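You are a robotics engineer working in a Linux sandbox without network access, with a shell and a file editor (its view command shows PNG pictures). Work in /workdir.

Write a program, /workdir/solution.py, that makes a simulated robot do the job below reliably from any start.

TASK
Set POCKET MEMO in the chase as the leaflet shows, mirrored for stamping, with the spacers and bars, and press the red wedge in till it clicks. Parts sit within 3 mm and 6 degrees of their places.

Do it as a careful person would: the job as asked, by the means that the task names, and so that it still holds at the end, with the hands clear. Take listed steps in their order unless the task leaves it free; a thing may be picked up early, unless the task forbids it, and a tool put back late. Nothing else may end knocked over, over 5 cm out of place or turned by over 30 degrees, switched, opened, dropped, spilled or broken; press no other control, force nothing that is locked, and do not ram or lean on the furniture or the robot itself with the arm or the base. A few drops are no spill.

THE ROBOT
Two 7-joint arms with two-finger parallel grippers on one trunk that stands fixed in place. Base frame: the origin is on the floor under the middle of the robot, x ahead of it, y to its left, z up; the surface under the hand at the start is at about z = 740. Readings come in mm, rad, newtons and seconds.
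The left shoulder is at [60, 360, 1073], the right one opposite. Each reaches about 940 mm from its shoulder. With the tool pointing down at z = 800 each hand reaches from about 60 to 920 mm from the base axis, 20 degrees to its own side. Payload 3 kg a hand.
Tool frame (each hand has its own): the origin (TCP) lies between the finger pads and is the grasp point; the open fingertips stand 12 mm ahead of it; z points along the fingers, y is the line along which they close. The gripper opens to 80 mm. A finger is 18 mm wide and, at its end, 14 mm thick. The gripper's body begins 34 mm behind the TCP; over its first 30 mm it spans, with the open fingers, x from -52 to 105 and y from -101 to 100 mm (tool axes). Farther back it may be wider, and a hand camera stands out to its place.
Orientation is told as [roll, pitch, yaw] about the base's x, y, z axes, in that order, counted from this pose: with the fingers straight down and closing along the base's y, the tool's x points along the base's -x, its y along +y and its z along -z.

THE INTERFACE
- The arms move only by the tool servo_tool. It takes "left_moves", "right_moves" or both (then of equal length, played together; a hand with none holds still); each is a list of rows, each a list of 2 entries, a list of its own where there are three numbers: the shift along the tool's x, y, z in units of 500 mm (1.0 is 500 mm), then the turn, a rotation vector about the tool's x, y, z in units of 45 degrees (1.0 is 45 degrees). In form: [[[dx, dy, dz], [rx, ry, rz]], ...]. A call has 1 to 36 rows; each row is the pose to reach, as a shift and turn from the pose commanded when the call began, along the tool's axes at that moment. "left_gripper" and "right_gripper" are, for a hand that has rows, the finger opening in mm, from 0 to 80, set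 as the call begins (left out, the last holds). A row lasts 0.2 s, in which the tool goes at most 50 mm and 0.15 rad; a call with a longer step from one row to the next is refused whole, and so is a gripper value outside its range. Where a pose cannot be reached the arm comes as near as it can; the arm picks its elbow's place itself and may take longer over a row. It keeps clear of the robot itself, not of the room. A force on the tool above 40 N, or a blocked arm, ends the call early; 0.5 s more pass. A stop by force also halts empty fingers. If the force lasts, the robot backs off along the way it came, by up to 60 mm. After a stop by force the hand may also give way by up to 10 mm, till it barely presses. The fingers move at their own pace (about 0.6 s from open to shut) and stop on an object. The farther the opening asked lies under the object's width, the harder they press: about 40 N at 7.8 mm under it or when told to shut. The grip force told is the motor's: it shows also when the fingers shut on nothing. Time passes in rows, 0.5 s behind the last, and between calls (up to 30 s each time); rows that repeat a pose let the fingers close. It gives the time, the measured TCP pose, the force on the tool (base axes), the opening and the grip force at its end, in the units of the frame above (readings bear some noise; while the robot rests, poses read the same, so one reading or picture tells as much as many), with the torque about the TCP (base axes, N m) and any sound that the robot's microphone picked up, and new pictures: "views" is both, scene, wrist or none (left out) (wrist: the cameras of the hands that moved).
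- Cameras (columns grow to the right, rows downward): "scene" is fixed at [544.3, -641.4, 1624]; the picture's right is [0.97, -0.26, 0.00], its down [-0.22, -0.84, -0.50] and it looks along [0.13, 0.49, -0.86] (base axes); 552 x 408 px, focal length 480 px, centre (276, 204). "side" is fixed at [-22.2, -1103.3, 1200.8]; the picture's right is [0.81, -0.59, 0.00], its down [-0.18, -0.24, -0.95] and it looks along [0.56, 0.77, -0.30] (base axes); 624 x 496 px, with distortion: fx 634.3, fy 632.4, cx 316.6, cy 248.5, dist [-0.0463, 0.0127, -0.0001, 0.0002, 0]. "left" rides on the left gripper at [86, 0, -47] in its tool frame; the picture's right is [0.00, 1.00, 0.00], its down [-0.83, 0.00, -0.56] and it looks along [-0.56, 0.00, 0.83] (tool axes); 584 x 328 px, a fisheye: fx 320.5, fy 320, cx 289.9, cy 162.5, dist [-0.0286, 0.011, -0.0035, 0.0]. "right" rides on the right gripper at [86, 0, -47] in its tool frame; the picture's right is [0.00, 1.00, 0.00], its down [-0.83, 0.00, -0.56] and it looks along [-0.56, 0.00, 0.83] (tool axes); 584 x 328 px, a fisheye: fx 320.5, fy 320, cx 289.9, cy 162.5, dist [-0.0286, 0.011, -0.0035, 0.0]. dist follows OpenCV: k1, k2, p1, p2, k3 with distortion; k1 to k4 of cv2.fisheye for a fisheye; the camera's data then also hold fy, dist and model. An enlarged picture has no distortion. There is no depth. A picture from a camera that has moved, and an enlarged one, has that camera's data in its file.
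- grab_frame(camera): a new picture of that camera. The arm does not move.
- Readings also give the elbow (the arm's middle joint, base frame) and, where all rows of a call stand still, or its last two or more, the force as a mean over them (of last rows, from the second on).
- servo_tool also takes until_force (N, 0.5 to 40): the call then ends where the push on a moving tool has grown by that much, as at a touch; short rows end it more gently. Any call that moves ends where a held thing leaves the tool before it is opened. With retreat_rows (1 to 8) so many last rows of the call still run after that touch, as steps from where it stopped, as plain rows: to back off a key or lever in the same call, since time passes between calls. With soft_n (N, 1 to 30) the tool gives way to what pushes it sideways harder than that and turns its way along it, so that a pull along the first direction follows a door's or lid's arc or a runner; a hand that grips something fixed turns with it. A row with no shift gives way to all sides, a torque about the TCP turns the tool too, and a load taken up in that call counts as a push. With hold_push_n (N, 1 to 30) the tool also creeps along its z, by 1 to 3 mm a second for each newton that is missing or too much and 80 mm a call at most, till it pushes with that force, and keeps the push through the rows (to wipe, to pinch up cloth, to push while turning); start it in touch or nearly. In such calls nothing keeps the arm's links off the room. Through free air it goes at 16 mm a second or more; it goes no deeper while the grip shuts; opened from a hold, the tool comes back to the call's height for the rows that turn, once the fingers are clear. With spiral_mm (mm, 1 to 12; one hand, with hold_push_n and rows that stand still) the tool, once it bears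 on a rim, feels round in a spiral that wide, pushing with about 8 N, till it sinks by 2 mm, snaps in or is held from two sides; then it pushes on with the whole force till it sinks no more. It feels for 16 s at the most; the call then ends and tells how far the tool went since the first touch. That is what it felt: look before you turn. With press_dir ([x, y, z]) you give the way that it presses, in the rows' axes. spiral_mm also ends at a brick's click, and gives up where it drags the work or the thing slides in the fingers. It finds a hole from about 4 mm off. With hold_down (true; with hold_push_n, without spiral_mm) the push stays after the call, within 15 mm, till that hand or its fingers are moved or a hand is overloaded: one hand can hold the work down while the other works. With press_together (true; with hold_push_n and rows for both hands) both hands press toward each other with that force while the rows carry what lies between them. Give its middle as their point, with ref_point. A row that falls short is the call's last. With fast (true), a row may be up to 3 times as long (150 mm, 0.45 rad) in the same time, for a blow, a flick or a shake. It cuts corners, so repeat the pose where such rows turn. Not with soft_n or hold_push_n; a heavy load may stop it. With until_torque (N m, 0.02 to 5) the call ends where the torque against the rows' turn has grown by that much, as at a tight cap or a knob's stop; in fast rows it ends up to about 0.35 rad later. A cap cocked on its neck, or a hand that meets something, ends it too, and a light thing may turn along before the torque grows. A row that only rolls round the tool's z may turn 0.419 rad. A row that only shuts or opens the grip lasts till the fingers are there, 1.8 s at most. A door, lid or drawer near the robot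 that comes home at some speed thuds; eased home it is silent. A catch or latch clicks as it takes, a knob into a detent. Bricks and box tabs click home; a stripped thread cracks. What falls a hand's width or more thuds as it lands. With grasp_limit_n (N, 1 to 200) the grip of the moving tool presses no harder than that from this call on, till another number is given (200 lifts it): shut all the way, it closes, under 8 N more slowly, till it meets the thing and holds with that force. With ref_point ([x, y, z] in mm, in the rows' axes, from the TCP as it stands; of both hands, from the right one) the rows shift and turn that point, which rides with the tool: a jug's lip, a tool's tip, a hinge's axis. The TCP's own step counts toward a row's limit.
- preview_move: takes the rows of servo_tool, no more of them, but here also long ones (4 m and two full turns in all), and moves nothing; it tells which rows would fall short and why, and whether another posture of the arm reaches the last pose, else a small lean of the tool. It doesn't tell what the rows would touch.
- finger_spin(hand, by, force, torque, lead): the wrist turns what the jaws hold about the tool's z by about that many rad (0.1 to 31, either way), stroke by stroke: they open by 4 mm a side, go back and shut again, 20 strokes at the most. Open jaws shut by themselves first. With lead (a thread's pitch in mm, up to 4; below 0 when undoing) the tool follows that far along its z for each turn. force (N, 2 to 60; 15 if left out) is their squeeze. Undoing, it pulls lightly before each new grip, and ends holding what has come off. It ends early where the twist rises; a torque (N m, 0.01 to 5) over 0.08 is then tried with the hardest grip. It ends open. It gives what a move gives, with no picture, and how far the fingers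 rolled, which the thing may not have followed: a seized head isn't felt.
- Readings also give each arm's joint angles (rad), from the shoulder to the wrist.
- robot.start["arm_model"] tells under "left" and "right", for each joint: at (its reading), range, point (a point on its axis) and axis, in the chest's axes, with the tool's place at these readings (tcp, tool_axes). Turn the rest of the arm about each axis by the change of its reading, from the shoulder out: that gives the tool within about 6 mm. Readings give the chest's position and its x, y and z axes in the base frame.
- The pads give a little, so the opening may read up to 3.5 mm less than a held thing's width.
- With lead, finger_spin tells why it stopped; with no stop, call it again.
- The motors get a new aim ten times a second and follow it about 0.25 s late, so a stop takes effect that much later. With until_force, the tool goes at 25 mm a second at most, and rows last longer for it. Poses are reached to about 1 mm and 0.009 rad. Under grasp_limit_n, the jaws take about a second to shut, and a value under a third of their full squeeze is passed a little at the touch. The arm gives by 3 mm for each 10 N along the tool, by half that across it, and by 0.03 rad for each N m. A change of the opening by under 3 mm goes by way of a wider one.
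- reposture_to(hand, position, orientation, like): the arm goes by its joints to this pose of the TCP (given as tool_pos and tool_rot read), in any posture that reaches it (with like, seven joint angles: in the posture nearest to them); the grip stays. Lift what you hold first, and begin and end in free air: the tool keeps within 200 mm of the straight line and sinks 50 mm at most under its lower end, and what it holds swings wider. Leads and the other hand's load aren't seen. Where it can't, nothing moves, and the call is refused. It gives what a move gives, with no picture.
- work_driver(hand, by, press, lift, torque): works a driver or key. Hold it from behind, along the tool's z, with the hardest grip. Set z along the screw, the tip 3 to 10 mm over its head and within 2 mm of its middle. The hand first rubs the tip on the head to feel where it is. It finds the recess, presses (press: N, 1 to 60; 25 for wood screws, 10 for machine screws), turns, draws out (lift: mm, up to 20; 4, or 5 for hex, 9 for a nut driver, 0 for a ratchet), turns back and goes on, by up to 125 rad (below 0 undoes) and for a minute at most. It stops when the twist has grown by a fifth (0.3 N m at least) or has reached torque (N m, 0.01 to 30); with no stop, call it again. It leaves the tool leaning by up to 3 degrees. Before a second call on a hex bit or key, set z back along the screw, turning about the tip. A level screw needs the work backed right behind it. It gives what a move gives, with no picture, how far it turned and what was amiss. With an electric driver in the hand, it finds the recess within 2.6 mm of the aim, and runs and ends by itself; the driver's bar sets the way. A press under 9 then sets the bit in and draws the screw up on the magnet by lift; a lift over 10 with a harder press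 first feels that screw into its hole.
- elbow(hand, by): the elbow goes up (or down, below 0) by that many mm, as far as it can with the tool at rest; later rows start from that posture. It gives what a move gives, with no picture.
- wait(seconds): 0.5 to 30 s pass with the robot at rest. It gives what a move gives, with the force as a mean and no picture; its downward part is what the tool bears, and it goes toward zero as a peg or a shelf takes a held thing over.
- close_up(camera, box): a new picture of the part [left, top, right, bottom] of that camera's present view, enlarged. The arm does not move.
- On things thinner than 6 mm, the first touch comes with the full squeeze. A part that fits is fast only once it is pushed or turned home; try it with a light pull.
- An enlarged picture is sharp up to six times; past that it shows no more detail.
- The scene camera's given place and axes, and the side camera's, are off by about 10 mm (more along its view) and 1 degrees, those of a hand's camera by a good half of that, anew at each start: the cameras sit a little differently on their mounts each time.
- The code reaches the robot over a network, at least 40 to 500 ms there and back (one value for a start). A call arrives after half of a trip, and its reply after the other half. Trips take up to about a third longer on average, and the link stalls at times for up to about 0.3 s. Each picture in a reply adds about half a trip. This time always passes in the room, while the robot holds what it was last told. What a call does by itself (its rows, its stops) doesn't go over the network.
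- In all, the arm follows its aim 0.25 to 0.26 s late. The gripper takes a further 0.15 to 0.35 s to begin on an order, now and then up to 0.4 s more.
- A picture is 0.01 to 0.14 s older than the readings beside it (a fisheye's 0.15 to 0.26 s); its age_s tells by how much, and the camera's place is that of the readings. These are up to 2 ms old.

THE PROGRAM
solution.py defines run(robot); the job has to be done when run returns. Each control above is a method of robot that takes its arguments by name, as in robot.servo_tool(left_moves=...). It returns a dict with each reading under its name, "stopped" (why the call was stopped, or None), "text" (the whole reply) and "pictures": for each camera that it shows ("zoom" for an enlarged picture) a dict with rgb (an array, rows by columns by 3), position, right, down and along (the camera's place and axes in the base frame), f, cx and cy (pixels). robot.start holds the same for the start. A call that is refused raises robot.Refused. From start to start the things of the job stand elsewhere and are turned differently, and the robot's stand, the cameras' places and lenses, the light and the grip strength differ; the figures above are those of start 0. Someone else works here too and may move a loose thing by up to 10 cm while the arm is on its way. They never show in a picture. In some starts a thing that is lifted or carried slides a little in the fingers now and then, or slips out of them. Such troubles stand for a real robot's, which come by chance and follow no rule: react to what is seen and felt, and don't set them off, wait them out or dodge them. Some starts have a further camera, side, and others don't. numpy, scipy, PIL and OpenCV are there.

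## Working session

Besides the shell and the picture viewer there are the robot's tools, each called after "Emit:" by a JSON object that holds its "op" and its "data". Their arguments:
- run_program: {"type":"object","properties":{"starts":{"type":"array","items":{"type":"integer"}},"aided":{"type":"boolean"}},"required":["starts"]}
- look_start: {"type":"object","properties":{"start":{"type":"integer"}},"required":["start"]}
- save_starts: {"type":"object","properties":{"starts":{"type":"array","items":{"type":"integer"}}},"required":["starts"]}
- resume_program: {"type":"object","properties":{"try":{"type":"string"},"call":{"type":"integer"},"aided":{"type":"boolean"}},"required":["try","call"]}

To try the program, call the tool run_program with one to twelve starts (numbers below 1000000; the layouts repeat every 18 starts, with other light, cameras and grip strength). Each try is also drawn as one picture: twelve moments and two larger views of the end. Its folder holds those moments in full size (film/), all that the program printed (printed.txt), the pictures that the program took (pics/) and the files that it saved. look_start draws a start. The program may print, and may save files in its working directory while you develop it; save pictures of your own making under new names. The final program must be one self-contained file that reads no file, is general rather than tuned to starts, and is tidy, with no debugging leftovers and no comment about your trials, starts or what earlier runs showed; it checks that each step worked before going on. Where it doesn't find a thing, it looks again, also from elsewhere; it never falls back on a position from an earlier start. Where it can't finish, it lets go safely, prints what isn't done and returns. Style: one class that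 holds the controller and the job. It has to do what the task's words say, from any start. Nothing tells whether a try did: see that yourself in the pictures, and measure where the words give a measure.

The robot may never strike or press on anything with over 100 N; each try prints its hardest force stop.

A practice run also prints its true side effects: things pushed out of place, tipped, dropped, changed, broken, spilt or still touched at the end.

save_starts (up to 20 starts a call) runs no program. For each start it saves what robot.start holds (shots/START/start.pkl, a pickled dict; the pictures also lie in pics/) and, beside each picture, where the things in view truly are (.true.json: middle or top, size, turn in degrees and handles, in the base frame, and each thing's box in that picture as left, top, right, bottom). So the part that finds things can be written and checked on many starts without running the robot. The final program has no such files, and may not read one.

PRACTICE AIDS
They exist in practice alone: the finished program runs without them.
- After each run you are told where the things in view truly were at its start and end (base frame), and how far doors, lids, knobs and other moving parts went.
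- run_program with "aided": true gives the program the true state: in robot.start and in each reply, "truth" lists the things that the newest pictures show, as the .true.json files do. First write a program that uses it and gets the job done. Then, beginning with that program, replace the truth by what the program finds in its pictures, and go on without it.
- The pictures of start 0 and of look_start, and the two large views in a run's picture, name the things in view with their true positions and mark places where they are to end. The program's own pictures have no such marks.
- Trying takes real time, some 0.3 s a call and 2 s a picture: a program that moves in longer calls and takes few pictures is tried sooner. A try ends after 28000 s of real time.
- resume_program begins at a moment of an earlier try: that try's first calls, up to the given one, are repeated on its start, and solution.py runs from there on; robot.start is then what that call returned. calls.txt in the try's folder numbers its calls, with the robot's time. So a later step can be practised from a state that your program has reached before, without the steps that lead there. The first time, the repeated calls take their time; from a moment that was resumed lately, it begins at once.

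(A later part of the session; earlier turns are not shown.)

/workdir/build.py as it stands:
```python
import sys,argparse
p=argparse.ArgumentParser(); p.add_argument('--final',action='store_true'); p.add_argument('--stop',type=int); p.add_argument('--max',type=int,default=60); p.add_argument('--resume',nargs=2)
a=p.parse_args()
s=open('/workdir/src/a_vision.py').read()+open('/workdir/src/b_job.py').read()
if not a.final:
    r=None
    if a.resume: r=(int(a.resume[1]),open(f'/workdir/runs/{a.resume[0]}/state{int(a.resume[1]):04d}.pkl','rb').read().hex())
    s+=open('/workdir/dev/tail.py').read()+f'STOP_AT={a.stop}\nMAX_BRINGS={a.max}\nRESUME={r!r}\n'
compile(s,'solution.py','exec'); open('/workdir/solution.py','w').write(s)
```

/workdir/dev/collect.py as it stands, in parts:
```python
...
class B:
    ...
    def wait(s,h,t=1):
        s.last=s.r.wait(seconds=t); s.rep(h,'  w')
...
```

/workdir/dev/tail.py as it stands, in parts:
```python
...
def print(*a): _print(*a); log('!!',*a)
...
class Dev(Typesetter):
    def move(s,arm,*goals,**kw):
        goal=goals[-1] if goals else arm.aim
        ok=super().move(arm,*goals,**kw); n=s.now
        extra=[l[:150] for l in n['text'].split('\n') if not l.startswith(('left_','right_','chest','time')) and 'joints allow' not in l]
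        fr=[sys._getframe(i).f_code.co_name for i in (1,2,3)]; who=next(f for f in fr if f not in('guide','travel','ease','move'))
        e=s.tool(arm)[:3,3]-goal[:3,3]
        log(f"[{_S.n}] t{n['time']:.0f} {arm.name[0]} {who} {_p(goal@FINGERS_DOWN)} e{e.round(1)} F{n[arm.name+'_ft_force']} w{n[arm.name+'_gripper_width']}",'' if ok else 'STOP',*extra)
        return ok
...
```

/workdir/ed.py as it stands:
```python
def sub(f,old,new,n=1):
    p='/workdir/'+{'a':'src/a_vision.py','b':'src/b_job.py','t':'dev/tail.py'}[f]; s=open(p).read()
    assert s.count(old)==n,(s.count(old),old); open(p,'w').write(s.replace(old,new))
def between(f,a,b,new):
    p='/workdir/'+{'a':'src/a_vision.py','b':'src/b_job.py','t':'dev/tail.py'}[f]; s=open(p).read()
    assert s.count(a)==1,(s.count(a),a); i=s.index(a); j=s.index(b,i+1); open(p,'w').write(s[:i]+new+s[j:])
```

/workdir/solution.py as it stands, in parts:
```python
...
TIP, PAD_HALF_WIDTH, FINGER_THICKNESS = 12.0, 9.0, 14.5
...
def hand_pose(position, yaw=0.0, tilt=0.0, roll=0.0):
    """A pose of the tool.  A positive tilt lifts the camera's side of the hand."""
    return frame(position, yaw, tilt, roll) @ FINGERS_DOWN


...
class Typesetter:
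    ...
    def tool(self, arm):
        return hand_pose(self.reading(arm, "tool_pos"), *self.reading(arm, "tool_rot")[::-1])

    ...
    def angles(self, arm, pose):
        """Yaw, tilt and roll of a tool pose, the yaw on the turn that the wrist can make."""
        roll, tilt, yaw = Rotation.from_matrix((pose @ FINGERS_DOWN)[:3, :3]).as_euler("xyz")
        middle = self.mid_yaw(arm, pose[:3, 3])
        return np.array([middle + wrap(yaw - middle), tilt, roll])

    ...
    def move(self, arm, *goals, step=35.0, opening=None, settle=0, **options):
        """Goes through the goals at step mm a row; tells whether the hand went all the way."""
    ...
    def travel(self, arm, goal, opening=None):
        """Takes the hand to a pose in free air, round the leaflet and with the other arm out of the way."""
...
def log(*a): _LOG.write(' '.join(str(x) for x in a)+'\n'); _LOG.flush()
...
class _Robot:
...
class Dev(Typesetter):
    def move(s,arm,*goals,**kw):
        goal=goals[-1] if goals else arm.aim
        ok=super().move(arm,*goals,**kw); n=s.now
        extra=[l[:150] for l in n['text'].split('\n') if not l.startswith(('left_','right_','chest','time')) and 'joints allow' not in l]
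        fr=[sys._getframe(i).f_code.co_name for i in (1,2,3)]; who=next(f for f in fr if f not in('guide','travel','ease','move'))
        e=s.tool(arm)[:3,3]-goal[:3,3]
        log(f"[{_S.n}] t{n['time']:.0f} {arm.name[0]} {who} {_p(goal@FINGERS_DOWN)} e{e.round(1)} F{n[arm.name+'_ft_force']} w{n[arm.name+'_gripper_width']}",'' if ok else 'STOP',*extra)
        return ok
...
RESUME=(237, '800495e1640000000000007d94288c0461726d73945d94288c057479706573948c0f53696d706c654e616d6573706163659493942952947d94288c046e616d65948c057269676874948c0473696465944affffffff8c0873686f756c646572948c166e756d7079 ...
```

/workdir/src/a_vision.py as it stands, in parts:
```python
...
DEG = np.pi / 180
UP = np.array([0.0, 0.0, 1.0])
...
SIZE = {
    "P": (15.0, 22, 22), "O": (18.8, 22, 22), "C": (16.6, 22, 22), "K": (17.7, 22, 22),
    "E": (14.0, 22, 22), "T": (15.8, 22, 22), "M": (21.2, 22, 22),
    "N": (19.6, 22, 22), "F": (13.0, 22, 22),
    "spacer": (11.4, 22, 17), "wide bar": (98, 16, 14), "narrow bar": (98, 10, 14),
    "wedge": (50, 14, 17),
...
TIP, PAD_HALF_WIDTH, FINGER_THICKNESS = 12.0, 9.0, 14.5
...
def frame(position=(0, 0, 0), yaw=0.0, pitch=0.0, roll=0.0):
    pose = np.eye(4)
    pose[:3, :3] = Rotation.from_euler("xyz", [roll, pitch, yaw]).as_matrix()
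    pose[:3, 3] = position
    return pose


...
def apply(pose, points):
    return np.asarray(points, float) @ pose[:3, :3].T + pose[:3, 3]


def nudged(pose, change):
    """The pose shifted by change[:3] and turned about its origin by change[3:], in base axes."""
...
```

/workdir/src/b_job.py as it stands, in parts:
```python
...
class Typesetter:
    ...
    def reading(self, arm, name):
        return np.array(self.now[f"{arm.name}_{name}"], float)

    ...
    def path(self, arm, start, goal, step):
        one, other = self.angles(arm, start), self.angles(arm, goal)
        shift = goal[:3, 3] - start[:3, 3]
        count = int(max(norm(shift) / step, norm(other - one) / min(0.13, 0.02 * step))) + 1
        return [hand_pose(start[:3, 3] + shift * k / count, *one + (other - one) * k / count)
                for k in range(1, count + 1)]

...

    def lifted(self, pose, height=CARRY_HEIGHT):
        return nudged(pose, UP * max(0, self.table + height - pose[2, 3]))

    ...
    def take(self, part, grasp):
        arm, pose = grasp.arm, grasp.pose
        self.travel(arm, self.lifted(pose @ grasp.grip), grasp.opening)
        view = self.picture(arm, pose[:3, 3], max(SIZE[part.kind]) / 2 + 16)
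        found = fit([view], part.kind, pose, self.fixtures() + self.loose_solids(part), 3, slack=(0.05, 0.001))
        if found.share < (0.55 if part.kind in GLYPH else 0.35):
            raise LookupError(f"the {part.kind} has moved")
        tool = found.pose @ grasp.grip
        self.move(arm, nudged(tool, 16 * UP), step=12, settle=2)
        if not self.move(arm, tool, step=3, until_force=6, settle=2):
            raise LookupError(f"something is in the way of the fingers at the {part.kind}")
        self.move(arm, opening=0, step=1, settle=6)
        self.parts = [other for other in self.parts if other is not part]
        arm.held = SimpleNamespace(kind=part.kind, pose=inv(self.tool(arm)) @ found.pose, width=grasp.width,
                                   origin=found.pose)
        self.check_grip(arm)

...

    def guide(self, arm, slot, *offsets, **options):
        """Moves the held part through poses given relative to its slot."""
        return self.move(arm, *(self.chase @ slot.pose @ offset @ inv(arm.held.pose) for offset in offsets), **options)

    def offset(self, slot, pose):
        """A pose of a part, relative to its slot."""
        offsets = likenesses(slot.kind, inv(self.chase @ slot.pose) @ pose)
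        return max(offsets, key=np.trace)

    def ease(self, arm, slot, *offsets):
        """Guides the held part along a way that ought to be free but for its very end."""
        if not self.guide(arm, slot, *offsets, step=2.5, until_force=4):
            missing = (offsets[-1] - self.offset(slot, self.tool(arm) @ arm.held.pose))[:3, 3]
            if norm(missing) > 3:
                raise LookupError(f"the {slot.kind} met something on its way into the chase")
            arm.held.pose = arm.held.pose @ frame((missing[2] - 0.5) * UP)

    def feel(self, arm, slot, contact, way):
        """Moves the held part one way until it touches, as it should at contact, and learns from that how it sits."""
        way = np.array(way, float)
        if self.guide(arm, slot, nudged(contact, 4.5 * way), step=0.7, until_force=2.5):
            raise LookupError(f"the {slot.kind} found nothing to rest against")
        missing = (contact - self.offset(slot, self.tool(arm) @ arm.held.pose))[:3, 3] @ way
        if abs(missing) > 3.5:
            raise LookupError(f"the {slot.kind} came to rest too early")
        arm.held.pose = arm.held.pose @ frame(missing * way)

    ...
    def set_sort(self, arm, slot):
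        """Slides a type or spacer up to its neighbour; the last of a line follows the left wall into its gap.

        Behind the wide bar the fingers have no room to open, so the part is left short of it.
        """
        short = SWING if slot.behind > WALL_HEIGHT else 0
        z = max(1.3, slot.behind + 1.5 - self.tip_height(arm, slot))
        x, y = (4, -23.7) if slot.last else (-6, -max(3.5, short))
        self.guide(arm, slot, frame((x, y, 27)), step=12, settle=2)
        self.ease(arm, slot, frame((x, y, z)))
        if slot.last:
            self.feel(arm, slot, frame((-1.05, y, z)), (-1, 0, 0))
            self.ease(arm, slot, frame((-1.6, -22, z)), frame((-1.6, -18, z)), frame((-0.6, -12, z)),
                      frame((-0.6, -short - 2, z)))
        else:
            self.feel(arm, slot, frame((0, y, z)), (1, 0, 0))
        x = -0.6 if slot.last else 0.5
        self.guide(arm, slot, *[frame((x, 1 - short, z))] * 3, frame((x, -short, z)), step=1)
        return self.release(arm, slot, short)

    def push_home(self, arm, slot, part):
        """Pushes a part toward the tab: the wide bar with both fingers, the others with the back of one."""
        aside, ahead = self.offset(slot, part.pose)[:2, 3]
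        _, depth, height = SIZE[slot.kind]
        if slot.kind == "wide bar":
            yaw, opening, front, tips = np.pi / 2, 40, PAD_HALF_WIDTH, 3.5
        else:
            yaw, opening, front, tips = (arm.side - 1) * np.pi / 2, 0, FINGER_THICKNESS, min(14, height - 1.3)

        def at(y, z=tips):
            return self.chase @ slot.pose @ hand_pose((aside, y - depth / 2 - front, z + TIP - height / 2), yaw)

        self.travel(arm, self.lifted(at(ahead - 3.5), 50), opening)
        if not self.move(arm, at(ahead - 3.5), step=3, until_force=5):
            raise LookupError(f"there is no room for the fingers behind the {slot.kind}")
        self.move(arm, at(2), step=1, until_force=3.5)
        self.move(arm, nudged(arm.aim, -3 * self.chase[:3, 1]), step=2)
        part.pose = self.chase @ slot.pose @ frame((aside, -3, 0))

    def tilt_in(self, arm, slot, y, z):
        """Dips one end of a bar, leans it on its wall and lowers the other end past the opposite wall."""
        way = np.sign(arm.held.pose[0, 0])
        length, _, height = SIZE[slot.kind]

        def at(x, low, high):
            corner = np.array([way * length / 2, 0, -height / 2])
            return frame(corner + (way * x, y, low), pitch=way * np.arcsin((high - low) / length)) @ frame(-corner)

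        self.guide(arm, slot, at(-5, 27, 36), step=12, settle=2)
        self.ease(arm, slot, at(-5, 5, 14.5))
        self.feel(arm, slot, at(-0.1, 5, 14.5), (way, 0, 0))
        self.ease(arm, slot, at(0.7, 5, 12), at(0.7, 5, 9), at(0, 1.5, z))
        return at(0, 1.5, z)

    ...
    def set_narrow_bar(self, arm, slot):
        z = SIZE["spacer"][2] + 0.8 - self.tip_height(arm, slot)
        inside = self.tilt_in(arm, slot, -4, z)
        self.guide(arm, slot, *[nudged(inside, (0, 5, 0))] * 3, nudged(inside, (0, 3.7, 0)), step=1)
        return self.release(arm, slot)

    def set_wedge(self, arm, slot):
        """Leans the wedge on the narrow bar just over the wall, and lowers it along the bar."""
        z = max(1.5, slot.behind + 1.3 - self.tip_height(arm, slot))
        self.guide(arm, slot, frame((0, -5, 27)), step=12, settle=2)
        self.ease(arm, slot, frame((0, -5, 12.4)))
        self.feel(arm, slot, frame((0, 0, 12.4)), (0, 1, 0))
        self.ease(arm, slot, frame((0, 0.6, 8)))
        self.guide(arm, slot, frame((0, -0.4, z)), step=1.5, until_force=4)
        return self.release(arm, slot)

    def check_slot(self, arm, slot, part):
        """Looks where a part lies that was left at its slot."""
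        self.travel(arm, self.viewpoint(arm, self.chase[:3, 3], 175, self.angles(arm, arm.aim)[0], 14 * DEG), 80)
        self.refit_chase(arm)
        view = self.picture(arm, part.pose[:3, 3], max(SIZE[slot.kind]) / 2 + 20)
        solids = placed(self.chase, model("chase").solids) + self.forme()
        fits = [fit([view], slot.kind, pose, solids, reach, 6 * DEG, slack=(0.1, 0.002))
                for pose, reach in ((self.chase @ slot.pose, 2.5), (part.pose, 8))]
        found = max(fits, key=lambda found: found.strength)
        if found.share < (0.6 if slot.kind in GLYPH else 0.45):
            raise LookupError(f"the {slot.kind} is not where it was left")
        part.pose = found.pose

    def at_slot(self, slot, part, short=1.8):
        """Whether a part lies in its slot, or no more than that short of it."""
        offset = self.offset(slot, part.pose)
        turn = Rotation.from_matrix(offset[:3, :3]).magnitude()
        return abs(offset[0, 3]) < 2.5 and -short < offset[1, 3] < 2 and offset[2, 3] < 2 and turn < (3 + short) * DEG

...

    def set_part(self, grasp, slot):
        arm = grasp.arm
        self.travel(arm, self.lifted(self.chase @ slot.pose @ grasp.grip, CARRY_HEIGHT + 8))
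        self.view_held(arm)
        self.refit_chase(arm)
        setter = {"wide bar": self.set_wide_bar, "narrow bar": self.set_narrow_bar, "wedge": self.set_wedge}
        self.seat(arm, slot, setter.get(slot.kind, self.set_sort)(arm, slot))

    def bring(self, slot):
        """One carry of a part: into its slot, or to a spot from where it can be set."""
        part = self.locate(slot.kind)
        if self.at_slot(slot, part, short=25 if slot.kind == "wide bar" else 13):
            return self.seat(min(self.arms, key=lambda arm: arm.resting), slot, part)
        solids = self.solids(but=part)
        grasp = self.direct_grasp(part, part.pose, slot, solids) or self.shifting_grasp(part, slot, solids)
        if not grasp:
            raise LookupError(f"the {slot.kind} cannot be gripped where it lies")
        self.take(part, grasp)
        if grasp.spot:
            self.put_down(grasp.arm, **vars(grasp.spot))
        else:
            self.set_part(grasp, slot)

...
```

Emit:
{"op": "resume_program", "data": {"try": "019_start20", "call": 237, "aided": true}}

```text
start 20: the program ran to its end; ended at 556 s after 82 calls; force stops 0; side effects: none; picture: runs/020_start20/film.png
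truly, at the start (base frame, mm): letter p type middle [578.0, -374.0, 752.0], turned 1.0 degrees; letter o type middle [401.0, -190.0, 752.0], turned -48.0 degrees; letter c type middle [539.0, 314.0, 752.0], turned -42.0 degrees; letter k type middle [521.0, 28.0, 752.0], turned 9.0 degrees; letter e type middle [589.0, 336.0, 752.0], turned 54.0 degrees; letter t type middle [459.0, -244.0, 752.0], turned 85.0 degrees; blank spacer middle [771.0, -147.0, 748.0], turned -144.0 degrees; letter m type middle [634.0, 260.0, 756.0], turned -140.0 degrees; letter e type middle [623.0, 103.0, 752.0], turned 89.0 degrees; letter m type middle [590.0, 198.0, 756.0], turned -171.0 degrees; letter o type middle [626.0, -364.0, 752.0], turned -171.0 degrees; blank spacer middle [713.0, 77.0, 748.0], turned 10.0 degrees; wide bar middle [548.0, 393.0, 747.0], turned -25.0 degrees; narrow bar middle [842.0, -208.0, 747.0], turned -131.0 degrees; locking wedge middle [711.0, -401.0, 748.0], turned 79.0 degrees; type galley middle [650.0, 215.0, 744.0], turned -90.0 degrees
truly, at the end (base frame, mm): letter p type middle [652.0, -22.0, 760.0], turned -90.0 degrees; letter o type middle [401.0, -190.0, 752.0], turned -48.0 degrees; letter c type middle [652.0, 13.0, 760.0], turned -90.0 degrees; letter k type middle [652.0, 30.0, 760.0], turned -90.0 degrees; letter e type middle [652.0, 46.0, 760.0], turned -90.0 degrees; letter t type middle [652.0, 61.0, 760.0], turned -90.0 degrees; blank spacer middle [614.0, -21.0, 756.0], turned -90.0 degrees; letter m type middle [634.0, 260.0, 756.0], turned -140.0 degrees; letter e type middle [623.0, 103.0, 752.0], turned 89.0 degrees; letter m type middle [590.0, 198.0, 756.0], turned -171.0 degrees; letter o type middle [652.0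, -5.0, 760.0], turned 90.0 degrees; blank spacer middle [713.0, 77.0, 748.0], turned 10.0 degrees; wide bar middle [633.0, 20.0, 755.0], turned -90.0 degrees; narrow bar middle [842.0, -208.0, 747.0], turned -131.0 degrees; locking wedge middle [711.0, -401.0, 748.0], turned 79.0 degrees
Trying again: the spacer does not sit in its place.
Trying again: the spacer cannot be gripped where it lies.
Trying again: the spacer cannot be gripped where it lies.
Trying again: the spacer cannot be gripped where it lies.
Trying again: the spacer cannot be gripped where it lies.
Trying again: the spacer cannot be gripped where it lies.
Trying again: the spacer cannot be gripped where it lies.
Trying again: the spacer cannot be gripped where it lies.
Trying again: the spacer cannot be gripped where it lies.
Trying again: the spacer cannot be gripped where it lies.
Not done, as a step failed again and again. Not set: spacer, M, E, M, O, spacer, narrow bar, wedge. The wedge is not locked.
```

```bash
cd /workdir && cut -c1-190 runs/020_start20/log.txt | sed -n '9,40p'
```

```text
[247] t456 r take (771.2 -146.5 762.9 y36.7 p-0.2 r-0.0) e[-0.7  0.1 -0.2] F[0.6, 0.5, 0.3] w35.4 
[248] t458 r take (771.2 -146.5 762.9 y36.7 p-0.2 r-0.0) e[-0.7  0.1 -0.1] F[0.4, 0.2, 0.3] w20.8 
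[249] t462 r set_part (613.9 -23.3 818.2 y90.0 p0.0 r0.0) e[ 0.8 -1.6 -0.8] F[0.2, 0.3, 0.0] w20.7 
   fit[250] view_held spacer (614.6 -23.4 802.1 y-90.3 p-1.5 r-0.4) d[-0.  1. -1.] share 0.95/0.82/22 true [615.0, -25.0] z[794.0, 811.0] y-91.0 t0
   fit[251] refit_chase chase (620.6 20.6 747.7 y-90.0 p0.0 r0.0) d[0.3 0.1 0. ] share 0.83/0.57/64 true [628.0, 20.0] z[740.0, 759.0] y-90.0 t0
   fit[251] refit_chase chase (620.6 20.7 747.7 y-89.9 p0.0 r0.0) d[0.3 0.2 0. ] share 0.80/0.55/64 true [628.0, 20.0] z[740.0, 759.0] y-90.0 t0
[252] t463 r set_sort (605.1 -18.3 797.9 y90.1 p-1.3 r-0.1) e[ 0.9 -0.6  0.9] F[0.5, 0.0, 1.0] w20.7 
[253] t466 r set_sort (605.1 -18.3 775.4 y90.1 p-1.3 r-0.1) e[-0.2  0.4 -0.1] F[-0.7, -0.5, -0.1] w20.7 
[254] t468 r feel (605.2 -28.8 775.4 y90.1 p-1.3 r-0.1) e[ 0.6  5.1 -1.1] F[0.0, -1.1, 0.1] w20.7 STOP stopped in row 9 (right hand): the force on the tool changed by as much as was asked; t
   FELT [ 0.5 -0.   0. ]
[255] t470 r set_sort (605.2 -24.3 775.4 y90.1 p-1.3 r-0.1) e[-1.6  2.1 -0.1] F[0.6, -0.4, 0.1] w20.7 
[256] t472 r release (605.2 -24.3 775.4 y90.1 p-1.3 r-0.1) e[-1.6  2.1 -0.1] F[-0.1, 0.3, 0.4] w27.8 
[257] t474 r release (605.2 -24.3 788.2 y90.1 p-1.3 r-0.1) e[-1.3  1.3  1.2] F[-0.3, -0.2, -0.1] w27.8 
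[258] t475 r push_home (576.2 -23.2 790.2 y90.0 p0.0 r0.0) e[-0.3  2.3 -0.3] F[0.0, -1.2, -0.6] w0.0 
[259] t477 r push_home (576.2 -23.2 773.7 y90.0 p0.0 r0.0) e[-0.3  2.   0. ] F[0.3, 0.4, -0.4] w0.0 
[260] t480 r push_home (590.7 -23.2 773.7 y90.0 p0.0 r0.0) e[-1.5  1.7  0.3] F[0.6, 0.5, 0.2] w0.0 
[261] t481 r push_home (587.7 -23.2 773.7 y90.0 p0.0 r0.0) e[-0.2  1.6  0.1] F[-0.2, 0.7, 0.5] w0.0 
[262] t483 r check_slot (620.6 50.3 851.1 y90.0 p14.0 r-0.0) e[-2.3  0.4 -2.2] F[0.4, 0.0, -0.5] w79.8 
   fit[263] refit_chase chase (620.6 20.5 747.7 y-90.0 p-0.0 r0.0) d[ 0.  -0.2  0. ] share 0.92/0.64/71 true [628.0, 20.0] z[740.0, 759.0] y-90.0 t0
   fit[263] refit_chase chase (620.6 20.5 747.7 y-90.0 p-0.0 r0.0) d[ 0.  -0.2  0. ] share 0.92/0.64/71 true [628.0, 20.0] z[740.0, 759.0] y-90.0 t0
   fit[264] check_slot spacer (613.8 -20.5 756.2 y-90.2 p0.0 r0.0) d[-0.4  2.8 -0. ] share 1.00/0.95/18 true [614.0, -21.0] z[748.0, 765.0] y-90.0 t0
   fit[264] check_slot spacer (613.8 -20.5 756.2 y-90.2 p0.0 r0.0) d[ 2.6  2.6 -0. ] share 1.00/0.95/18 true [614.0, -21.0] z[748.0, 765.0] y-90.0 t0
   SLOT spacer (-2.8 -0.4 -0.0 y-0.2 p0.0 r0.0) ('vs true', [-0.2, 0.5], -90.0, 0, [748.0, 765.0])
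!! Trying again: the spacer does not sit in its place.
[265] t485 r recover (619.9 50.4 850.4 y90.0 p14.0 r-0.0) e[-1.6  0.4 -1.5] F[0.0, -0.5, 0.4] w79.8 
=== BRING spacer at call 265
[266] t486 r examine (613.7 33.2 874.3 y90.0 p28.0 r0.0) e[-0.6  1.6  1. ] F[0.0, -0.5, -0.4] w79.8 
[269] t490 r examine (543.7 33.2 874.3 y90.0 p28.0 r0.0) e[-1.3  1.4  1.7] F[-0.1, 0.1, 0.1] w79.8 
   fit[270] recognise spacer (613.7 -20.5 756.5 y89.6 p-0.0 r-0.1) d[-0.1  0.3  0.3] share 0.85/0.78/47 true [614.0, -21.0] z[748.0, 765.0] y-90.0 t0
!! Trying again: the spacer cannot be gripped where it lies.
[271] t492 r recover (543.3 33.6 874.8 y90.0 p28.0 r0.0) e[-0.9  1.1  1.3] F[-0.3, -0.8, 0.0] w79.8 
=== BRING spacer at call 271
```

```bash
cd /workdir && python3 build.py --resume 019_start20 237 && cat >> solution.py <<'E'
def run(robot):
    s=Dev(_Robot(robot)); vars(s).update(pickle.loads(bytes.fromhex(RESUME[1])))
    arm=s.arms[0]
    def raw(d,n=1,**k):
        R=s.tool(arm)[:3,:3]
        rows=[[(R.T@np.array(d,float)*min(1,(i+1)/k.get('m',1))/500).tolist(),[0,0,0]] for i in range(n)]; k.pop('m',None)
        b=s.tool(arm)[:3,3]; s.now=s.robot.servo_tool(right_moves=rows,**k); a=s.tool(arm)[:3,3]
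        return (a-b-d).round(1).tolist()
    P=s.chase@hand_pose((20,-20,TIP+25),np.pi)
    s.travel(arm,P,0)
    for d,n in (((0,0,0),1),((0,.3,0),1),((0,.3,0),4),((0,-1,0),1),((0,-1,0),4),((0,3,0),1),((0,-10,0),3)):
        log(d,n,*[raw(np.multiply(d,(1,1,-1,-1,1,-1)[i]),n) for i in range(6)])
    for k in range(4):
        s.move(arm,s.chase@hand_pose((33,-20,TIP+25),np.pi),step=12,settle=2)
        s.move(arm,s.chase@hand_pose((33,-20,TIP+5),np.pi),step=5,settle=2)
        s.move(arm,s.chase@hand_pose((46,-20,TIP+5),np.pi),step=.7,until_force=2.5)
        if k==0: log(s.now['text'][:400])
        b=s.tool(arm)[:3,3]; s.now=s.robot.wait(seconds=1); log('at',b,'wait',(s.tool(arm)[:3,3]-b).round(1))
        log('zero',raw((0,0,0),2),raw((0,0,0),2),'small',raw((0,0,.5),2),raw((0,0,.5),2),s.now['right_ft_force'])
    s.move(arm,P,step=5)
    for k in range(4):
        t=s.now['time']; pos=P[:3,3]+(0,0,10*(k//2)); o=s.angles(arm,P)[::-1]
        s.now=s.robot.reposture_to(hand='right',position=pos.tolist(),orientation=o.tolist(),like=s.now['right_joint angles'])
        log('repo',(s.tool(arm)[:3,3]-pos).round(1),s.now['time']-t,raw((0,0,.5),2))
E
```

```text
(no output)
```

Emit:
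{"op": "resume_program", "data": {"try": "019_start20", "call": 237, "aided": true}}

```text
start 20: the program ran to its end; ended at 545 s after 85 calls; force stops 0; side effects: none; picture: runs/021_start20/film.png
truly, at the start (base frame, mm): letter p type middle [578.0, -374.0, 752.0], turned 1.0 degrees; letter o type middle [401.0, -190.0, 752.0], turned -48.0 degrees; letter c type middle [539.0, 314.0, 752.0], turned -42.0 degrees; letter k type middle [521.0, 28.0, 752.0], turned 9.0 degrees; letter e type middle [589.0, 336.0, 752.0], turned 54.0 degrees; letter t type middle [459.0, -244.0, 752.0], turned 85.0 degrees; blank spacer middle [771.0, -147.0, 748.0], turned -144.0 degrees; letter m type middle [634.0, 260.0, 756.0], turned -140.0 degrees; letter e type middle [623.0, 103.0, 752.0], turned 89.0 degrees; letter m type middle [590.0, 198.0, 756.0], turned -171.0 degrees; letter o type middle [626.0, -364.0, 752.0], turned -171.0 degrees; blank spacer middle [713.0, 77.0, 748.0], turned 10.0 degrees; wide bar middle [548.0, 393.0, 747.0], turned -25.0 degrees; narrow bar middle [842.0, -208.0, 747.0], turned -131.0 degrees; locking wedge middle [711.0, -401.0, 748.0], turned 79.0 degrees; type galley middle [650.0, 215.0, 744.0], turned -90.0 degrees
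truly, at the end (base frame, mm): letter p type middle [651.0, -22.0, 760.0], turned -90.0 degrees; letter o type middle [401.0, -190.0, 752.0], turned -48.0 degrees; letter c type middle [652.0, 13.0, 760.0], turned -90.0 degrees; letter k type middle [652.0, 30.0, 760.0], turned -90.0 degrees; letter e type middle [652.0, 46.0, 760.0], turned -90.0 degrees; letter t type middle [652.0, 61.0, 760.0], turned -90.0 degrees; blank spacer middle [771.0, -147.0, 748.0], turned -144.0 degrees; letter m type middle [634.0, 260.0, 756.0], turned -140.0 degrees; letter e type middle [623.0, 103.0, 752.0], turned 89.0 degrees; letter m type middle [590.0, 198.0, 756.0], turned -171.0 degrees; letter o type middle [652.0, -5.0, 760.0], turned 90.0 degrees; blank spacer middle [713.0, 77.0, 748.0], turned 10.0 degrees; wide bar middle [633.0, 21.0, 755.0], turned -90.0 degrees; narrow bar middle [842.0, -208.0, 747.0], turned -131.0 degrees; locking wedge middle [711.0, -401.0, 748.0], turned 79.0 degrees; type chase middle [628.0, 20.0, 749.0], turned -90.0 degrees
```

```bash
cd /workdir && cut -c1-260 runs/021_start20/log.txt
```

```text
[1] t440 l park (380.0 390.0 1080.0 y0.0 p0.0 r0.0) e[1.4 0.6 2.2] F[1.0, 0.5, 0.0] w79.9 
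[2] t445 r run (600.4 0.5 784.7 y90.0 p0.0 r0.0) e[ 1.7  0.1 -0.9] F[0.1, 0.2, -0.1] w0.0 
(0, 0, 0) 1 [0.0, 0.0, 0.1] [0.0, 0.0, -0.1] [0.0, -0.1, 0.1] [0.0, 0.1, 0.0] [0.0, 0.0, 0.0] [0.0, 0.0, 0.0]
(0, 0.3, 0) 1 [-0.1, -0.4, 0.7] [-0.7, 0.4, 0.0] [0.0, 0.3, 0.2] [0.0, 0.3, 0.0] [0.0, -0.3, -1.2] [0.1, 0.3, 1.3]
(0, 0.3, 0) 4 [0.0, -0.3, -0.1] [0.0, -0.3, 0.0] [0.9, -0.4, -0.1] [0.0, 0.3, 0.0] [0.0, -0.3, 0.0] [0.0, 0.3, 0.0]
(0, -1, 0) 1 [-0.7, 0.2, -0.2] [0.0, -0.2, 0.1] [0.0, 0.3, 0.0] [0.1, -1.0, 0.2] [0.5, 0.3, 0.0] [0.0, 0.3, 1.2]
(0, -1, 0) 4 [-0.6, 0.3, 0.0] [0.1, -0.2, -0.2] [-0.4, 0.2, -0.2] [0.0, -1.0, 0.1] [0.3, 1.0, -0.7] [-0.6, 0.0, 0.1]
(0, 3, 0) 1 [0.5, -0.6, 0.4] [0.3, 0.9, -0.1] [-0.3, -0.5, 0.9] [0.2, 0.0, -0.8] [-0.2, -0.1, 0.1] [0.8, 1.0, 0.7]
(0, -10, 0) 3 [0.1, 0.7, -0.6] [1.3, -0.4, -0.1] [-0.7, -0.6, 0.0] [-0.4, -0.2, 0.3] [0.5, -0.7, -0.6] [0.3, -0.2, -0.3]
[45] t488 r run (600.4 -12.5 784.7 y90.0 p0.0 r0.0) e[ 2.  -0.3  0.3] F[-0.1, -0.6, -0.6] w0.0 
[46] t490 r run (600.4 -12.5 764.7 y90.0 p0.0 r0.0) e[0.5 0.3 0.8] F[0.2, -0.3, 0.0] w0.0 
[47] t494 r run (600.4 -25.5 764.7 y90.0 p0.0 r0.0) e[0.4 5.3 1.2] F[0.1, 1.3, 0.1] w0.0 STOP stopped in row 14 (right hand): the force on the tool changed by as much as was asked; the commanded pose now lies on the row's line, as far along as 
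time: 493.7
left_tool_pos: [381.6, 390.7, 1082.2]
left_tool_rot: [-0.002, -0.002, -0.005]
left_ft_force: [0.2, 0.3, -1.1]
left_ft_torque: [0.0, 0.0, -0.01]
left_gripper_width: 79.9
left_gripper_force: 0.0
left_joint angles: [-0.162, -0.737, 0.061, 2.707, 0.047, 1.171, -0.141]
left_elbow: [-87.4, 331.4, 1363.2]
right_tool_pos: [600.8, -20.2, 765.9]
right_tool_rot: [-0.003, 0.007, 1.566]
right_ft_fo
at [600.8 -20.2 765.9] wait [-0.3 -0.1 -0.8]
zero [0.0, 0.0, 0.1] [0.0, 0.0, 0.0] small [0.0, 0.0, -0.5] [0.1, 0.1, 0.3] [-0.2, 0.2, 0.7]
[53] t500 r run (600.4 -12.5 784.7 y90.0 p0.0 r0.0) e[-0.9 -0.2 -0.2] F[0.3, 0.2, 0.0] w0.0 
[54] t502 r run (600.4 -12.5 764.7 y90.0 p0.0 r0.0) e[-0.3 -0.6  1. ] F[0.0, 0.0, -0.8] w0.0 
[55] t506 r run (600.4 -25.5 764.7 y90.0 p0.0 r0.0) e[0.2 5.2 0.3] F[-0.5, -0.1, 0.5] w0.0 STOP stopped in row 15 (right hand): the force on the tool changed by as much as was asked; the commanded pose now lies on the row's line, as far along as 
at [600.6 -20.3 765. ] wait [0. 0. 0.]
zero [0.0, 0.0, 0.0] [0.0, 0.0, 0.0] small [0.0, 0.0, -0.5] [0.0, -0.2, 0.4] [-0.2, 0.4, -1.0]
[61] t513 r run (600.4 -12.5 784.7 y90.0 p0.0 r0.0) e[0.8 0.2 0.6] F[0.2, -0.1, 0.0] w0.0 
[62] t515 r run (600.4 -12.5 764.7 y90.0 p0.0 r0.0) e[ 0.  -0.   0.1] F[0.4, 0.0, -0.5] w0.0 
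[63] t518 r run (600.4 -25.5 764.7 y90.0 p0.0 r0.0) e[-0.5  5.2  0.8] F[0.4, 0.1, -0.3] w0.0 STOP stopped in row 15 (right hand): the force on the tool changed by as much as was asked; the commanded pose now lies on the row's line, as far along as 
at [599.9 -20.3 765.5] wait [0. 0. 0.]
zero [0.0, 0.0, 0.0] [0.0, 0.0, 0.0] small [0.0, 0.0, -0.5] [0.0, 0.0, 0.7] [0.2, -0.4, 0.2]
[69] t525 r run (600.4 -12.5 784.7 y90.0 p0.0 r0.0) e[-1.1 -1.1  1.6] F[0.3, 0.6, 1.5] w0.0 
[70] t527 r run (600.4 -12.5 764.7 y90.0 p0.0 r0.0) e[ 0.5 -0.5  1.1] F[0.1, -0.3, 0.9] w0.0 
[71] t531 r run (600.4 -25.5 764.7 y90.0 p0.0 r0.0) e[0.1 5.1 0.7] F[1.0, 0.4, -0.4] w0.0 STOP stopped in row 15 (right hand): the force on the tool changed by as much as was asked; the commanded pose now lies on the row's line, as far along as 
at [600.5 -20.4 765.4] wait [-0.1  0.  -0.1]
zero [0.0, 0.0, 0.0] [0.0, 0.0, 0.0] small [0.0, 0.0, -0.5] [0.5, 0.5, -0.4] [0.6, -0.3, 0.2]
[77] t538 r run (600.4 0.5 784.7 y90.0 p0.0 r0.0) e[-0.3  1.9  1.6] F[0.7, 0.6, 0.2] w0.0 
repo [ 0.1 -0.4  0. ] 0.7999999999999545 [-0.1, 0.0, -0.5]
repo [ 0.1 -0.7  0. ] 0.8000000000000682 [-0.1, 0.3, -0.5]
repo [ 0.7 -0.3 -0.1] 0.8999999999999773 [-0.3, 0.4, -0.5]
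repo [ 0.4  0.1 -0.1] 0.8000000000000682 [0.0, 0.0, -0.5]
```

```bash
cd /workdir && grep -rhoE "the commanded pose now lies[^\n]{0,260}" runs/*/printed.txt runs/*/log.txt | sort | uniq -c | sort -rn | awk '{print length, $0}' | sort -rn | head -3; grep -rhE "out of reach|left the tool" runs/*/printed.txt runs/*/log.txt | cut -c1-420 | awk '{print length, $0}' | sort -rn | head -4
```

```text
37      24 the commanded pose now lies o
232 [48] t69 r overview (645.0 -10.0 1042.9 y0.0 p34.0 r0.0) e[-12.2   0.1  -0.6] F[0.2, -0.2, -0.1] w80.0 STOP right hand out of reach, approached as far as the arm can: row 6 (row 6: the arm is stretched; short by 12.0 mm and 0.0 rad)
232 [16] t24 r overview (685.0 -60.0 1042.9 y0.0 p34.0 r0.0) e[-31.1  -0.3  -0.7] F[-0.5, -0.4, 0.0] w80.0 STOP right hand out of reach, approached as far as the arm can: row 6 (row 6: the arm is stretched; short by 33.0 mm and 0.0 rad)
231 [32] t46 r overview (665.0 -35.0 1042.9 y0.0 p34.0 r0.0) e[-19.5  -0.7  -3.1] F[0.6, 0.2, -0.5] w80.0 STOP right hand out of reach, approached as far as the arm can: row 6 (row 6: the arm is stretched; short by 20.0 mm and 0.0 rad)
207 [348] t610 l put_down (522.1 -0.9 810.2 y-121.7 p-0.1 r0.3) e[7.9 7.5 0.8] F[-0.8, 0.2, -0.2] w0.0 STOP stopped in row 10 (left hand): the held thing left the tool; the commanded pose is now the measured one
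```

```bash
cd /workdir && python3 - <<'E'
from ed import *
sub('b','''    def lifted(self, pose''','''    def trim(self, arm, goal, step=12.0):
        """Goes to a pose, and makes up for what the friction in the joints leaves of the way."""
        for _ in range(4):
            self.move(arm, goal, step=step, settle=1)
            error = (self.tool(arm) - goal)[:3, 3]
            if abs(error).max() < 0.75 or norm(self.reading(arm, "ft_force")) > 4:
                break
            arm.aim, step = nudged(goal, 0.7 * error), 1.5

    def lifted(self, pose''')
sub('b','''        self.move(arm, nudged(tool, 16 * UP), step=12, settle=2)
''','''        self.trim(arm, nudged(tool, 16 * UP))
''')
between('b','    def guide(self','    def offset','''    def holding(self, arm, slot, offset):
        """The pose of the tool that gives the held part that offset from its slot."""
        return self.chase @ slot.pose @ offset @ inv(arm.held.pose)

''')
sub('b','if not self.guide(arm, slot, *offsets, step=2.5, until_force=4):','if not self.move(arm, *(self.holding(arm, slot, offset) for offset in offsets), step=2.5, until_force=4):')
sub('b','if self.guide(arm, slot, nudged(contact, 4.5 * way), step','if self.move(arm, self.holding(arm, slot, nudged(contact, 4.5 * way)), step')
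sub('b','self.guide(arm, slot, frame((x, y, 27)), step=12, settle=2)','self.trim(arm, self.holding(arm, slot, frame((x, y, 27))))')
sub('b','''        x = -0.6 if slot.last else 0.5
        self.guide(arm, slot, *[frame((x, 1 - short, z))] * 3, frame((x, -short, z)), step=1)
''','''        self.trim(arm, self.holding(arm, slot, frame((-0.6 if slot.last else 0.3, -short, z))), step=1.5)
''')
sub('b','''            self.ease(arm, slot, frame((-1.6, -22, z)), frame((-1.6, -18, z)), frame((-0.6, -12, z)),
                      frame((-0.6, -short - 2, z)))''','''            self.trim(arm, self.holding(arm, slot, frame((-1.05, y, z))), step=1.5)
            self.ease(arm, slot, *(frame((x, y, z)) for x, y in ((-2, y), (-2, -18), (-0.6, -12), (-0.6, -short - 2))))''')
sub('b','self.guide(arm, slot, at(-5, 27, 36), step=12, settle=2)','self.trim(arm, self.holding(arm, slot, at(-5, 27, 36)))')
sub('b','''        self.ease(arm, slot, at(0.7, 5, 12), at(0.7, 5, 9), at(0, 1.5, z))''','''        self.trim(arm, self.holding(arm, slot, at(-0.1, 5, 14.5)), step=1.5)
        self.ease(arm, slot, at(0.9, 5, 12), at(0.9, 5, 9), at(0, 1.5, z))''')
sub('b','self.guide(arm, slot, *[nudged(inside, (0, 5, 0))] * 3, nudged(inside, (0, 3.7, 0)), step=1)','self.trim(arm, self.holding(arm, slot, nudged(inside, (0, 3.5, 0))), step=1.5)')
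sub('b','self.guide(arm, slot, frame((0, -5, 27)), step=12, settle=2)','self.trim(arm, self.holding(arm, slot, frame((0, -5, 27))))')
sub('b','self.guide(arm, slot, frame((0, -0.4, z)), step=1.5, until_force=4)','self.move(arm, self.holding(arm, slot, frame((0, -0.4, z))), step=1.5, until_force=4)')
between('b','    def push_home','    def tilt_in','''    def push(self, arm, slot, part, axis):
        """Pushes a part home along its line (axis 0) or toward the tab (axis 1) with the outside of the fingers."""
        way, size = np.eye(3)[axis], np.array(SIZE[slot.kind])
        start = self.offset(slot, part.pose)[:3, 3] * (1, 1, 0)
        if size[0] > 60:  # a bar, with the lower corners of both fingers
            lean = 25 * DEG * (slot.kind == "narrow bar")
            tool = hand_pose((0, 0, 9.5 if lean else 4), np.pi / 2, lean) @ frame((PAD_HALF_WIDTH, 0, -TIP))
        else:
            tool = hand_pose([(-PAD_HALF_WIDTH, -5, 14 + TIP), (0, -FINGER_THICKNESS, 14 + TIP)][axis],
                             (arm.side - 1) * np.pi / 2)

        def at(offset):
            return self.chase @ slot.pose @ frame(offset - size * (way + UP) / 2) @ tool

        self.travel(arm, self.lifted(at(start - 3.5 * way), 50), 40 * (size[0] > 60))
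        if not self.move(arm, at(start - 3.5 * way), step=3, until_force=5):
            raise LookupError(f"there is no room for the fingers beside the {slot.kind}")
        self.move(arm, at(start * (1 - way) + 2 * way), step=1, until_force=3.5)
        self.move(arm, nudged(arm.aim, -3 * self.chase[:3, axis]), step=2)
        part.pose = self.chase @ slot.pose @ frame(start * (1 - way))

''')
between('b','    def at_slot','    def set_part','''    def at_slot(self, slot, part, aside=2.0, short=1.8):
        """Whether a part lies in its slot, or no more than that to the left or short of it."""
        offset = self.offset(slot, part.pose)
        x, y, z = offset[:3, 3]
        turn = Rotation.from_matrix(offset[:3, :3]).magnitude()
        return -aside < x < 2 and -short < y < 2 and z < 2 and turn < (3 + short) * DEG

    def seat(self, arm, slot, part):
        """Pushes a part that lies short of its slot home, and checks that it is there."""
        for axis in (0, 1):
            if not self.at_slot(slot, part) and (axis or self.offset(slot, part.pose)[0, 3] < -2):
                self.push(arm, slot, part, axis)
        self.check_slot(arm, slot, part)
        if not self.at_slot(slot, part):
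            raise LookupError(f"the {slot.kind} does not sit in its place")
        slot.filled = inv(self.chase) @ part.pose
        self.parts = [other for other in self.parts if other is not part]

''')
sub('b','''self.at_slot(slot, part, short=25 if slot.kind == "wide bar" else 13)''','''self.at_slot(slot, part, 2 if slot.last else 9, 25 if slot.kind == "wide bar" else 13)''')
sub('b','((self.chase @ slot.pose, 2.5), (part.pose, 8))','((part.pose, 2.5), (part.pose @ frame((0, -4, 0)), 8))')
sub('t',"not in('guide','travel','ease','move')","not in('trim','travel','ease','move')")
sub('t',"extra=[l[:150] for l in","extra=[l[:150].replace('the force on the tool changed by as much as was asked; the commanded pose now lies on the row','touch').split(\"'s line\")[0].replace('stopped in ','')+l[185:330] for l in")
E
python3 - <<'E'
import sys; sys.path.insert(0,'/workdir/src')
from a_vision import *
t=hand_pose((0,0,9.5),np.pi/2,25*DEG)@frame((9,0,-12)); print(apply(t,[(-9,0,12),(9,0,12),(0,0,-50),(86,0,-47)]).round(1))
E
python3 build.py --resume 019_start20 237 --max 16
```

```text
[[  0.    0.    9.5]
 [ -0.  -16.3  17.1]
 [  0.   18.   69.5]
 [ -0.  -61.2 103.1]]
```

Emit:
{"op": "resume_program", "data": {"try": "019_start20", "call": 237, "aided": true}}

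```text
start 20: the program ran to its end; ended at 1103 s after 395 calls; force stops 0; side effects: none; picture: runs/022_start20/film.png
truly, at the start (base frame, mm): letter p type middle [578.0, -374.0, 752.0], turned 1.0 degrees; letter o type middle [401.0, -190.0, 752.0], turned -48.0 degrees; letter c type middle [539.0, 314.0, 752.0], turned -42.0 degrees; letter k type middle [521.0, 28.0, 752.0], turned 9.0 degrees; letter e type middle [589.0, 336.0, 752.0], turned 54.0 degrees; letter t type middle [459.0, -244.0, 752.0], turned 85.0 degrees; blank spacer middle [771.0, -147.0, 748.0], turned -144.0 degrees; letter m type middle [634.0, 260.0, 756.0], turned -140.0 degrees; letter e type middle [623.0, 103.0, 752.0], turned 89.0 degrees; letter m type middle [590.0, 198.0, 756.0], turned -171.0 degrees; letter o type middle [626.0, -364.0, 752.0], turned -171.0 degrees; blank spacer middle [713.0, 77.0, 748.0], turned 10.0 degrees; wide bar middle [548.0, 393.0, 747.0], turned -25.0 degrees; narrow bar middle [842.0, -208.0, 747.0], turned -131.0 degrees; locking wedge middle [711.0, -401.0, 748.0], turned 79.0 degrees; type galley middle [650.0, 215.0, 744.0], turned -90.0 degrees
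truly, at the end (base frame, mm): letter p type middle [652.0, -22.0, 760.0], turned -90.0 degrees; letter o type middle [614.0, 48.0, 760.0], turned -90.0 degrees; letter c type middle [652.0, 13.0, 760.0], turned -90.0 degrees; letter k type middle [652.0, 30.0, 760.0], turned -90.0 degrees; letter e type middle [652.0, 46.0, 760.0], turned -90.0 degrees; letter t type middle [652.0, 61.0, 760.0], turned -90.0 degrees; blank spacer middle [614.0, -24.0, 756.0], turned -90.0 degrees; letter m type middle [614.0, -7.0, 760.0], turned -90.0 degrees; letter e type middle [614.0, 10.0, 760.0], turned -90.0 degrees; letter m type middle [614.0, 28.0, 760.0], turned -90.0 degrees; letter o type middle [652.0, -5.0, 760.0], turned 90.0 degrees; blank spacer middle [614.0, 63.0, 756.0], turned -90.0 degrees; wide bar middle [633.0, 20.0, 755.0], turned -90.0 degrees; narrow bar middle [596.0, 20.0, 755.0], turned 92.0 degrees; locking wedge middle [711.0, -401.0, 748.0], turned 79.0 degrees
Trying again: the M has moved.
Trying again: the left hand was stopped on its way.
Trying again: the spacer met something on its way into the chase.
Trying again: the spacer met something on its way into the chase.
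Trying again: the spacer met something on its way into the chase.
Trying again: the spacer met something on its way into the chase.
Trying again: the spacer met something on its way into the chase.
Trying again: the narrow bar does not sit in its place.
Not done, as dev limit. Not set: narrow bar, wedge. The wedge is not locked.
```

```bash
cd /workdir && grep -E "===|SLOT|FELT|!!" runs/022_start20/log.txt | cut -c1-150; grep -m2 "feel" runs/022_start20/log.txt
```

```text
=== BRING spacer at call 237
   FELT [-0.2  0.   0. ]
   SLOT spacer (-1.4 0.0 -0.0 y-1.0 p0.0 r0.0) ('vs true', [0.1, -0.2], -91.0, 0, [748.0, 765.0])
=== BRING M at call 269
   FELT [-0.8  0.   0. ]
   SLOT M (-0.2 -0.8 -0.0 y-0.1 p-0.0 r0.0) ('vs true', [0.4, 0.1], -90.0, 0, [748.0, 771.0])
=== BRING E at call 301
=== BRING E at call 318
   FELT [-0.5 -0.   0. ]
   SLOT E (-0.4 0.3 -0.0 y-0.1 p-0.0 r0.1) ('vs true', [0.4, -0.2], -90.0, 0, [748.0, 771.0])
=== BRING M at call 349
!! Trying again: the M has moved.
=== BRING M at call 357
   FELT [-0.2 -0.   0. ]
   SLOT M (0.1 0.1 -0.0 y-0.4 p-0.0 r0.0) ('vs true', [0.5, 0.0], -90.0, 0, [748.0, 771.0])
=== BRING O at call 385
!! Trying again: the left hand was stopped on its way.
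=== BRING O at call 400
   FELT [ 2.3 -0.   0. ]
   SLOT O (-0.4 0.1 -0.0 y-0.2 p-0.0 r0.0) ('vs true', [0.4, 0.5], -90.0, 0, [748.0, 771.0])
=== BRING spacer at call 436
!! Trying again: the spacer met something on its way into the chase.
=== BRING spacer at call 460
!! Trying again: the spacer met something on its way into the chase.
=== BRING spacer at call 481
!! Trying again: the spacer met something on its way into the chase.
=== BRING spacer at call 504
!! Trying again: the spacer met something on its way into the chase.
=== BRING spacer at call 527
!! Trying again: the spacer met something on its way into the chase.
=== BRING spacer at call 552
   FELT [-2.3  0.   0. ]
   SLOT spacer (0.5 0.0 -0.0 y-0.4 p-0.0 r0.0) ('vs true', [0.5, -0.1], -90.0, 0, [748.0, 765.0])
=== BRING narrow bar at call 586
=== BRING narrow bar at call 603
   FELT [-0.6  0.   0. ]
   SLOT narrow bar (0.2 -2.2 -0.0 y1.9 p-0.0 r0.0) ('vs true', [-0.1, -0.2], 92.0, 0, [748.0, 762.0])
!! Trying again: the narrow bar does not sit in its place.
=== BRING narrow bar at call 631
!! Not done, as dev limit. Not set: narrow bar, wedge. The wedge is not locked.
[259] t474 r feel (605.0 -26.6 775.3 y90.1 p-1.0 r-0.0) e[-0.2  4.3  0.8] F[-0.2, 0.3, 0.3] w20.9 STOP row 14 (right hand): touch
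[288] t524 l feel (604.8 -11.2 775.6 y-90.2 p0.4 r0.2) e[-1.1  3.8 -0.8] F[0.0, -0.1, -1.1] w21.3 STOP row 13 (left hand): touch
```

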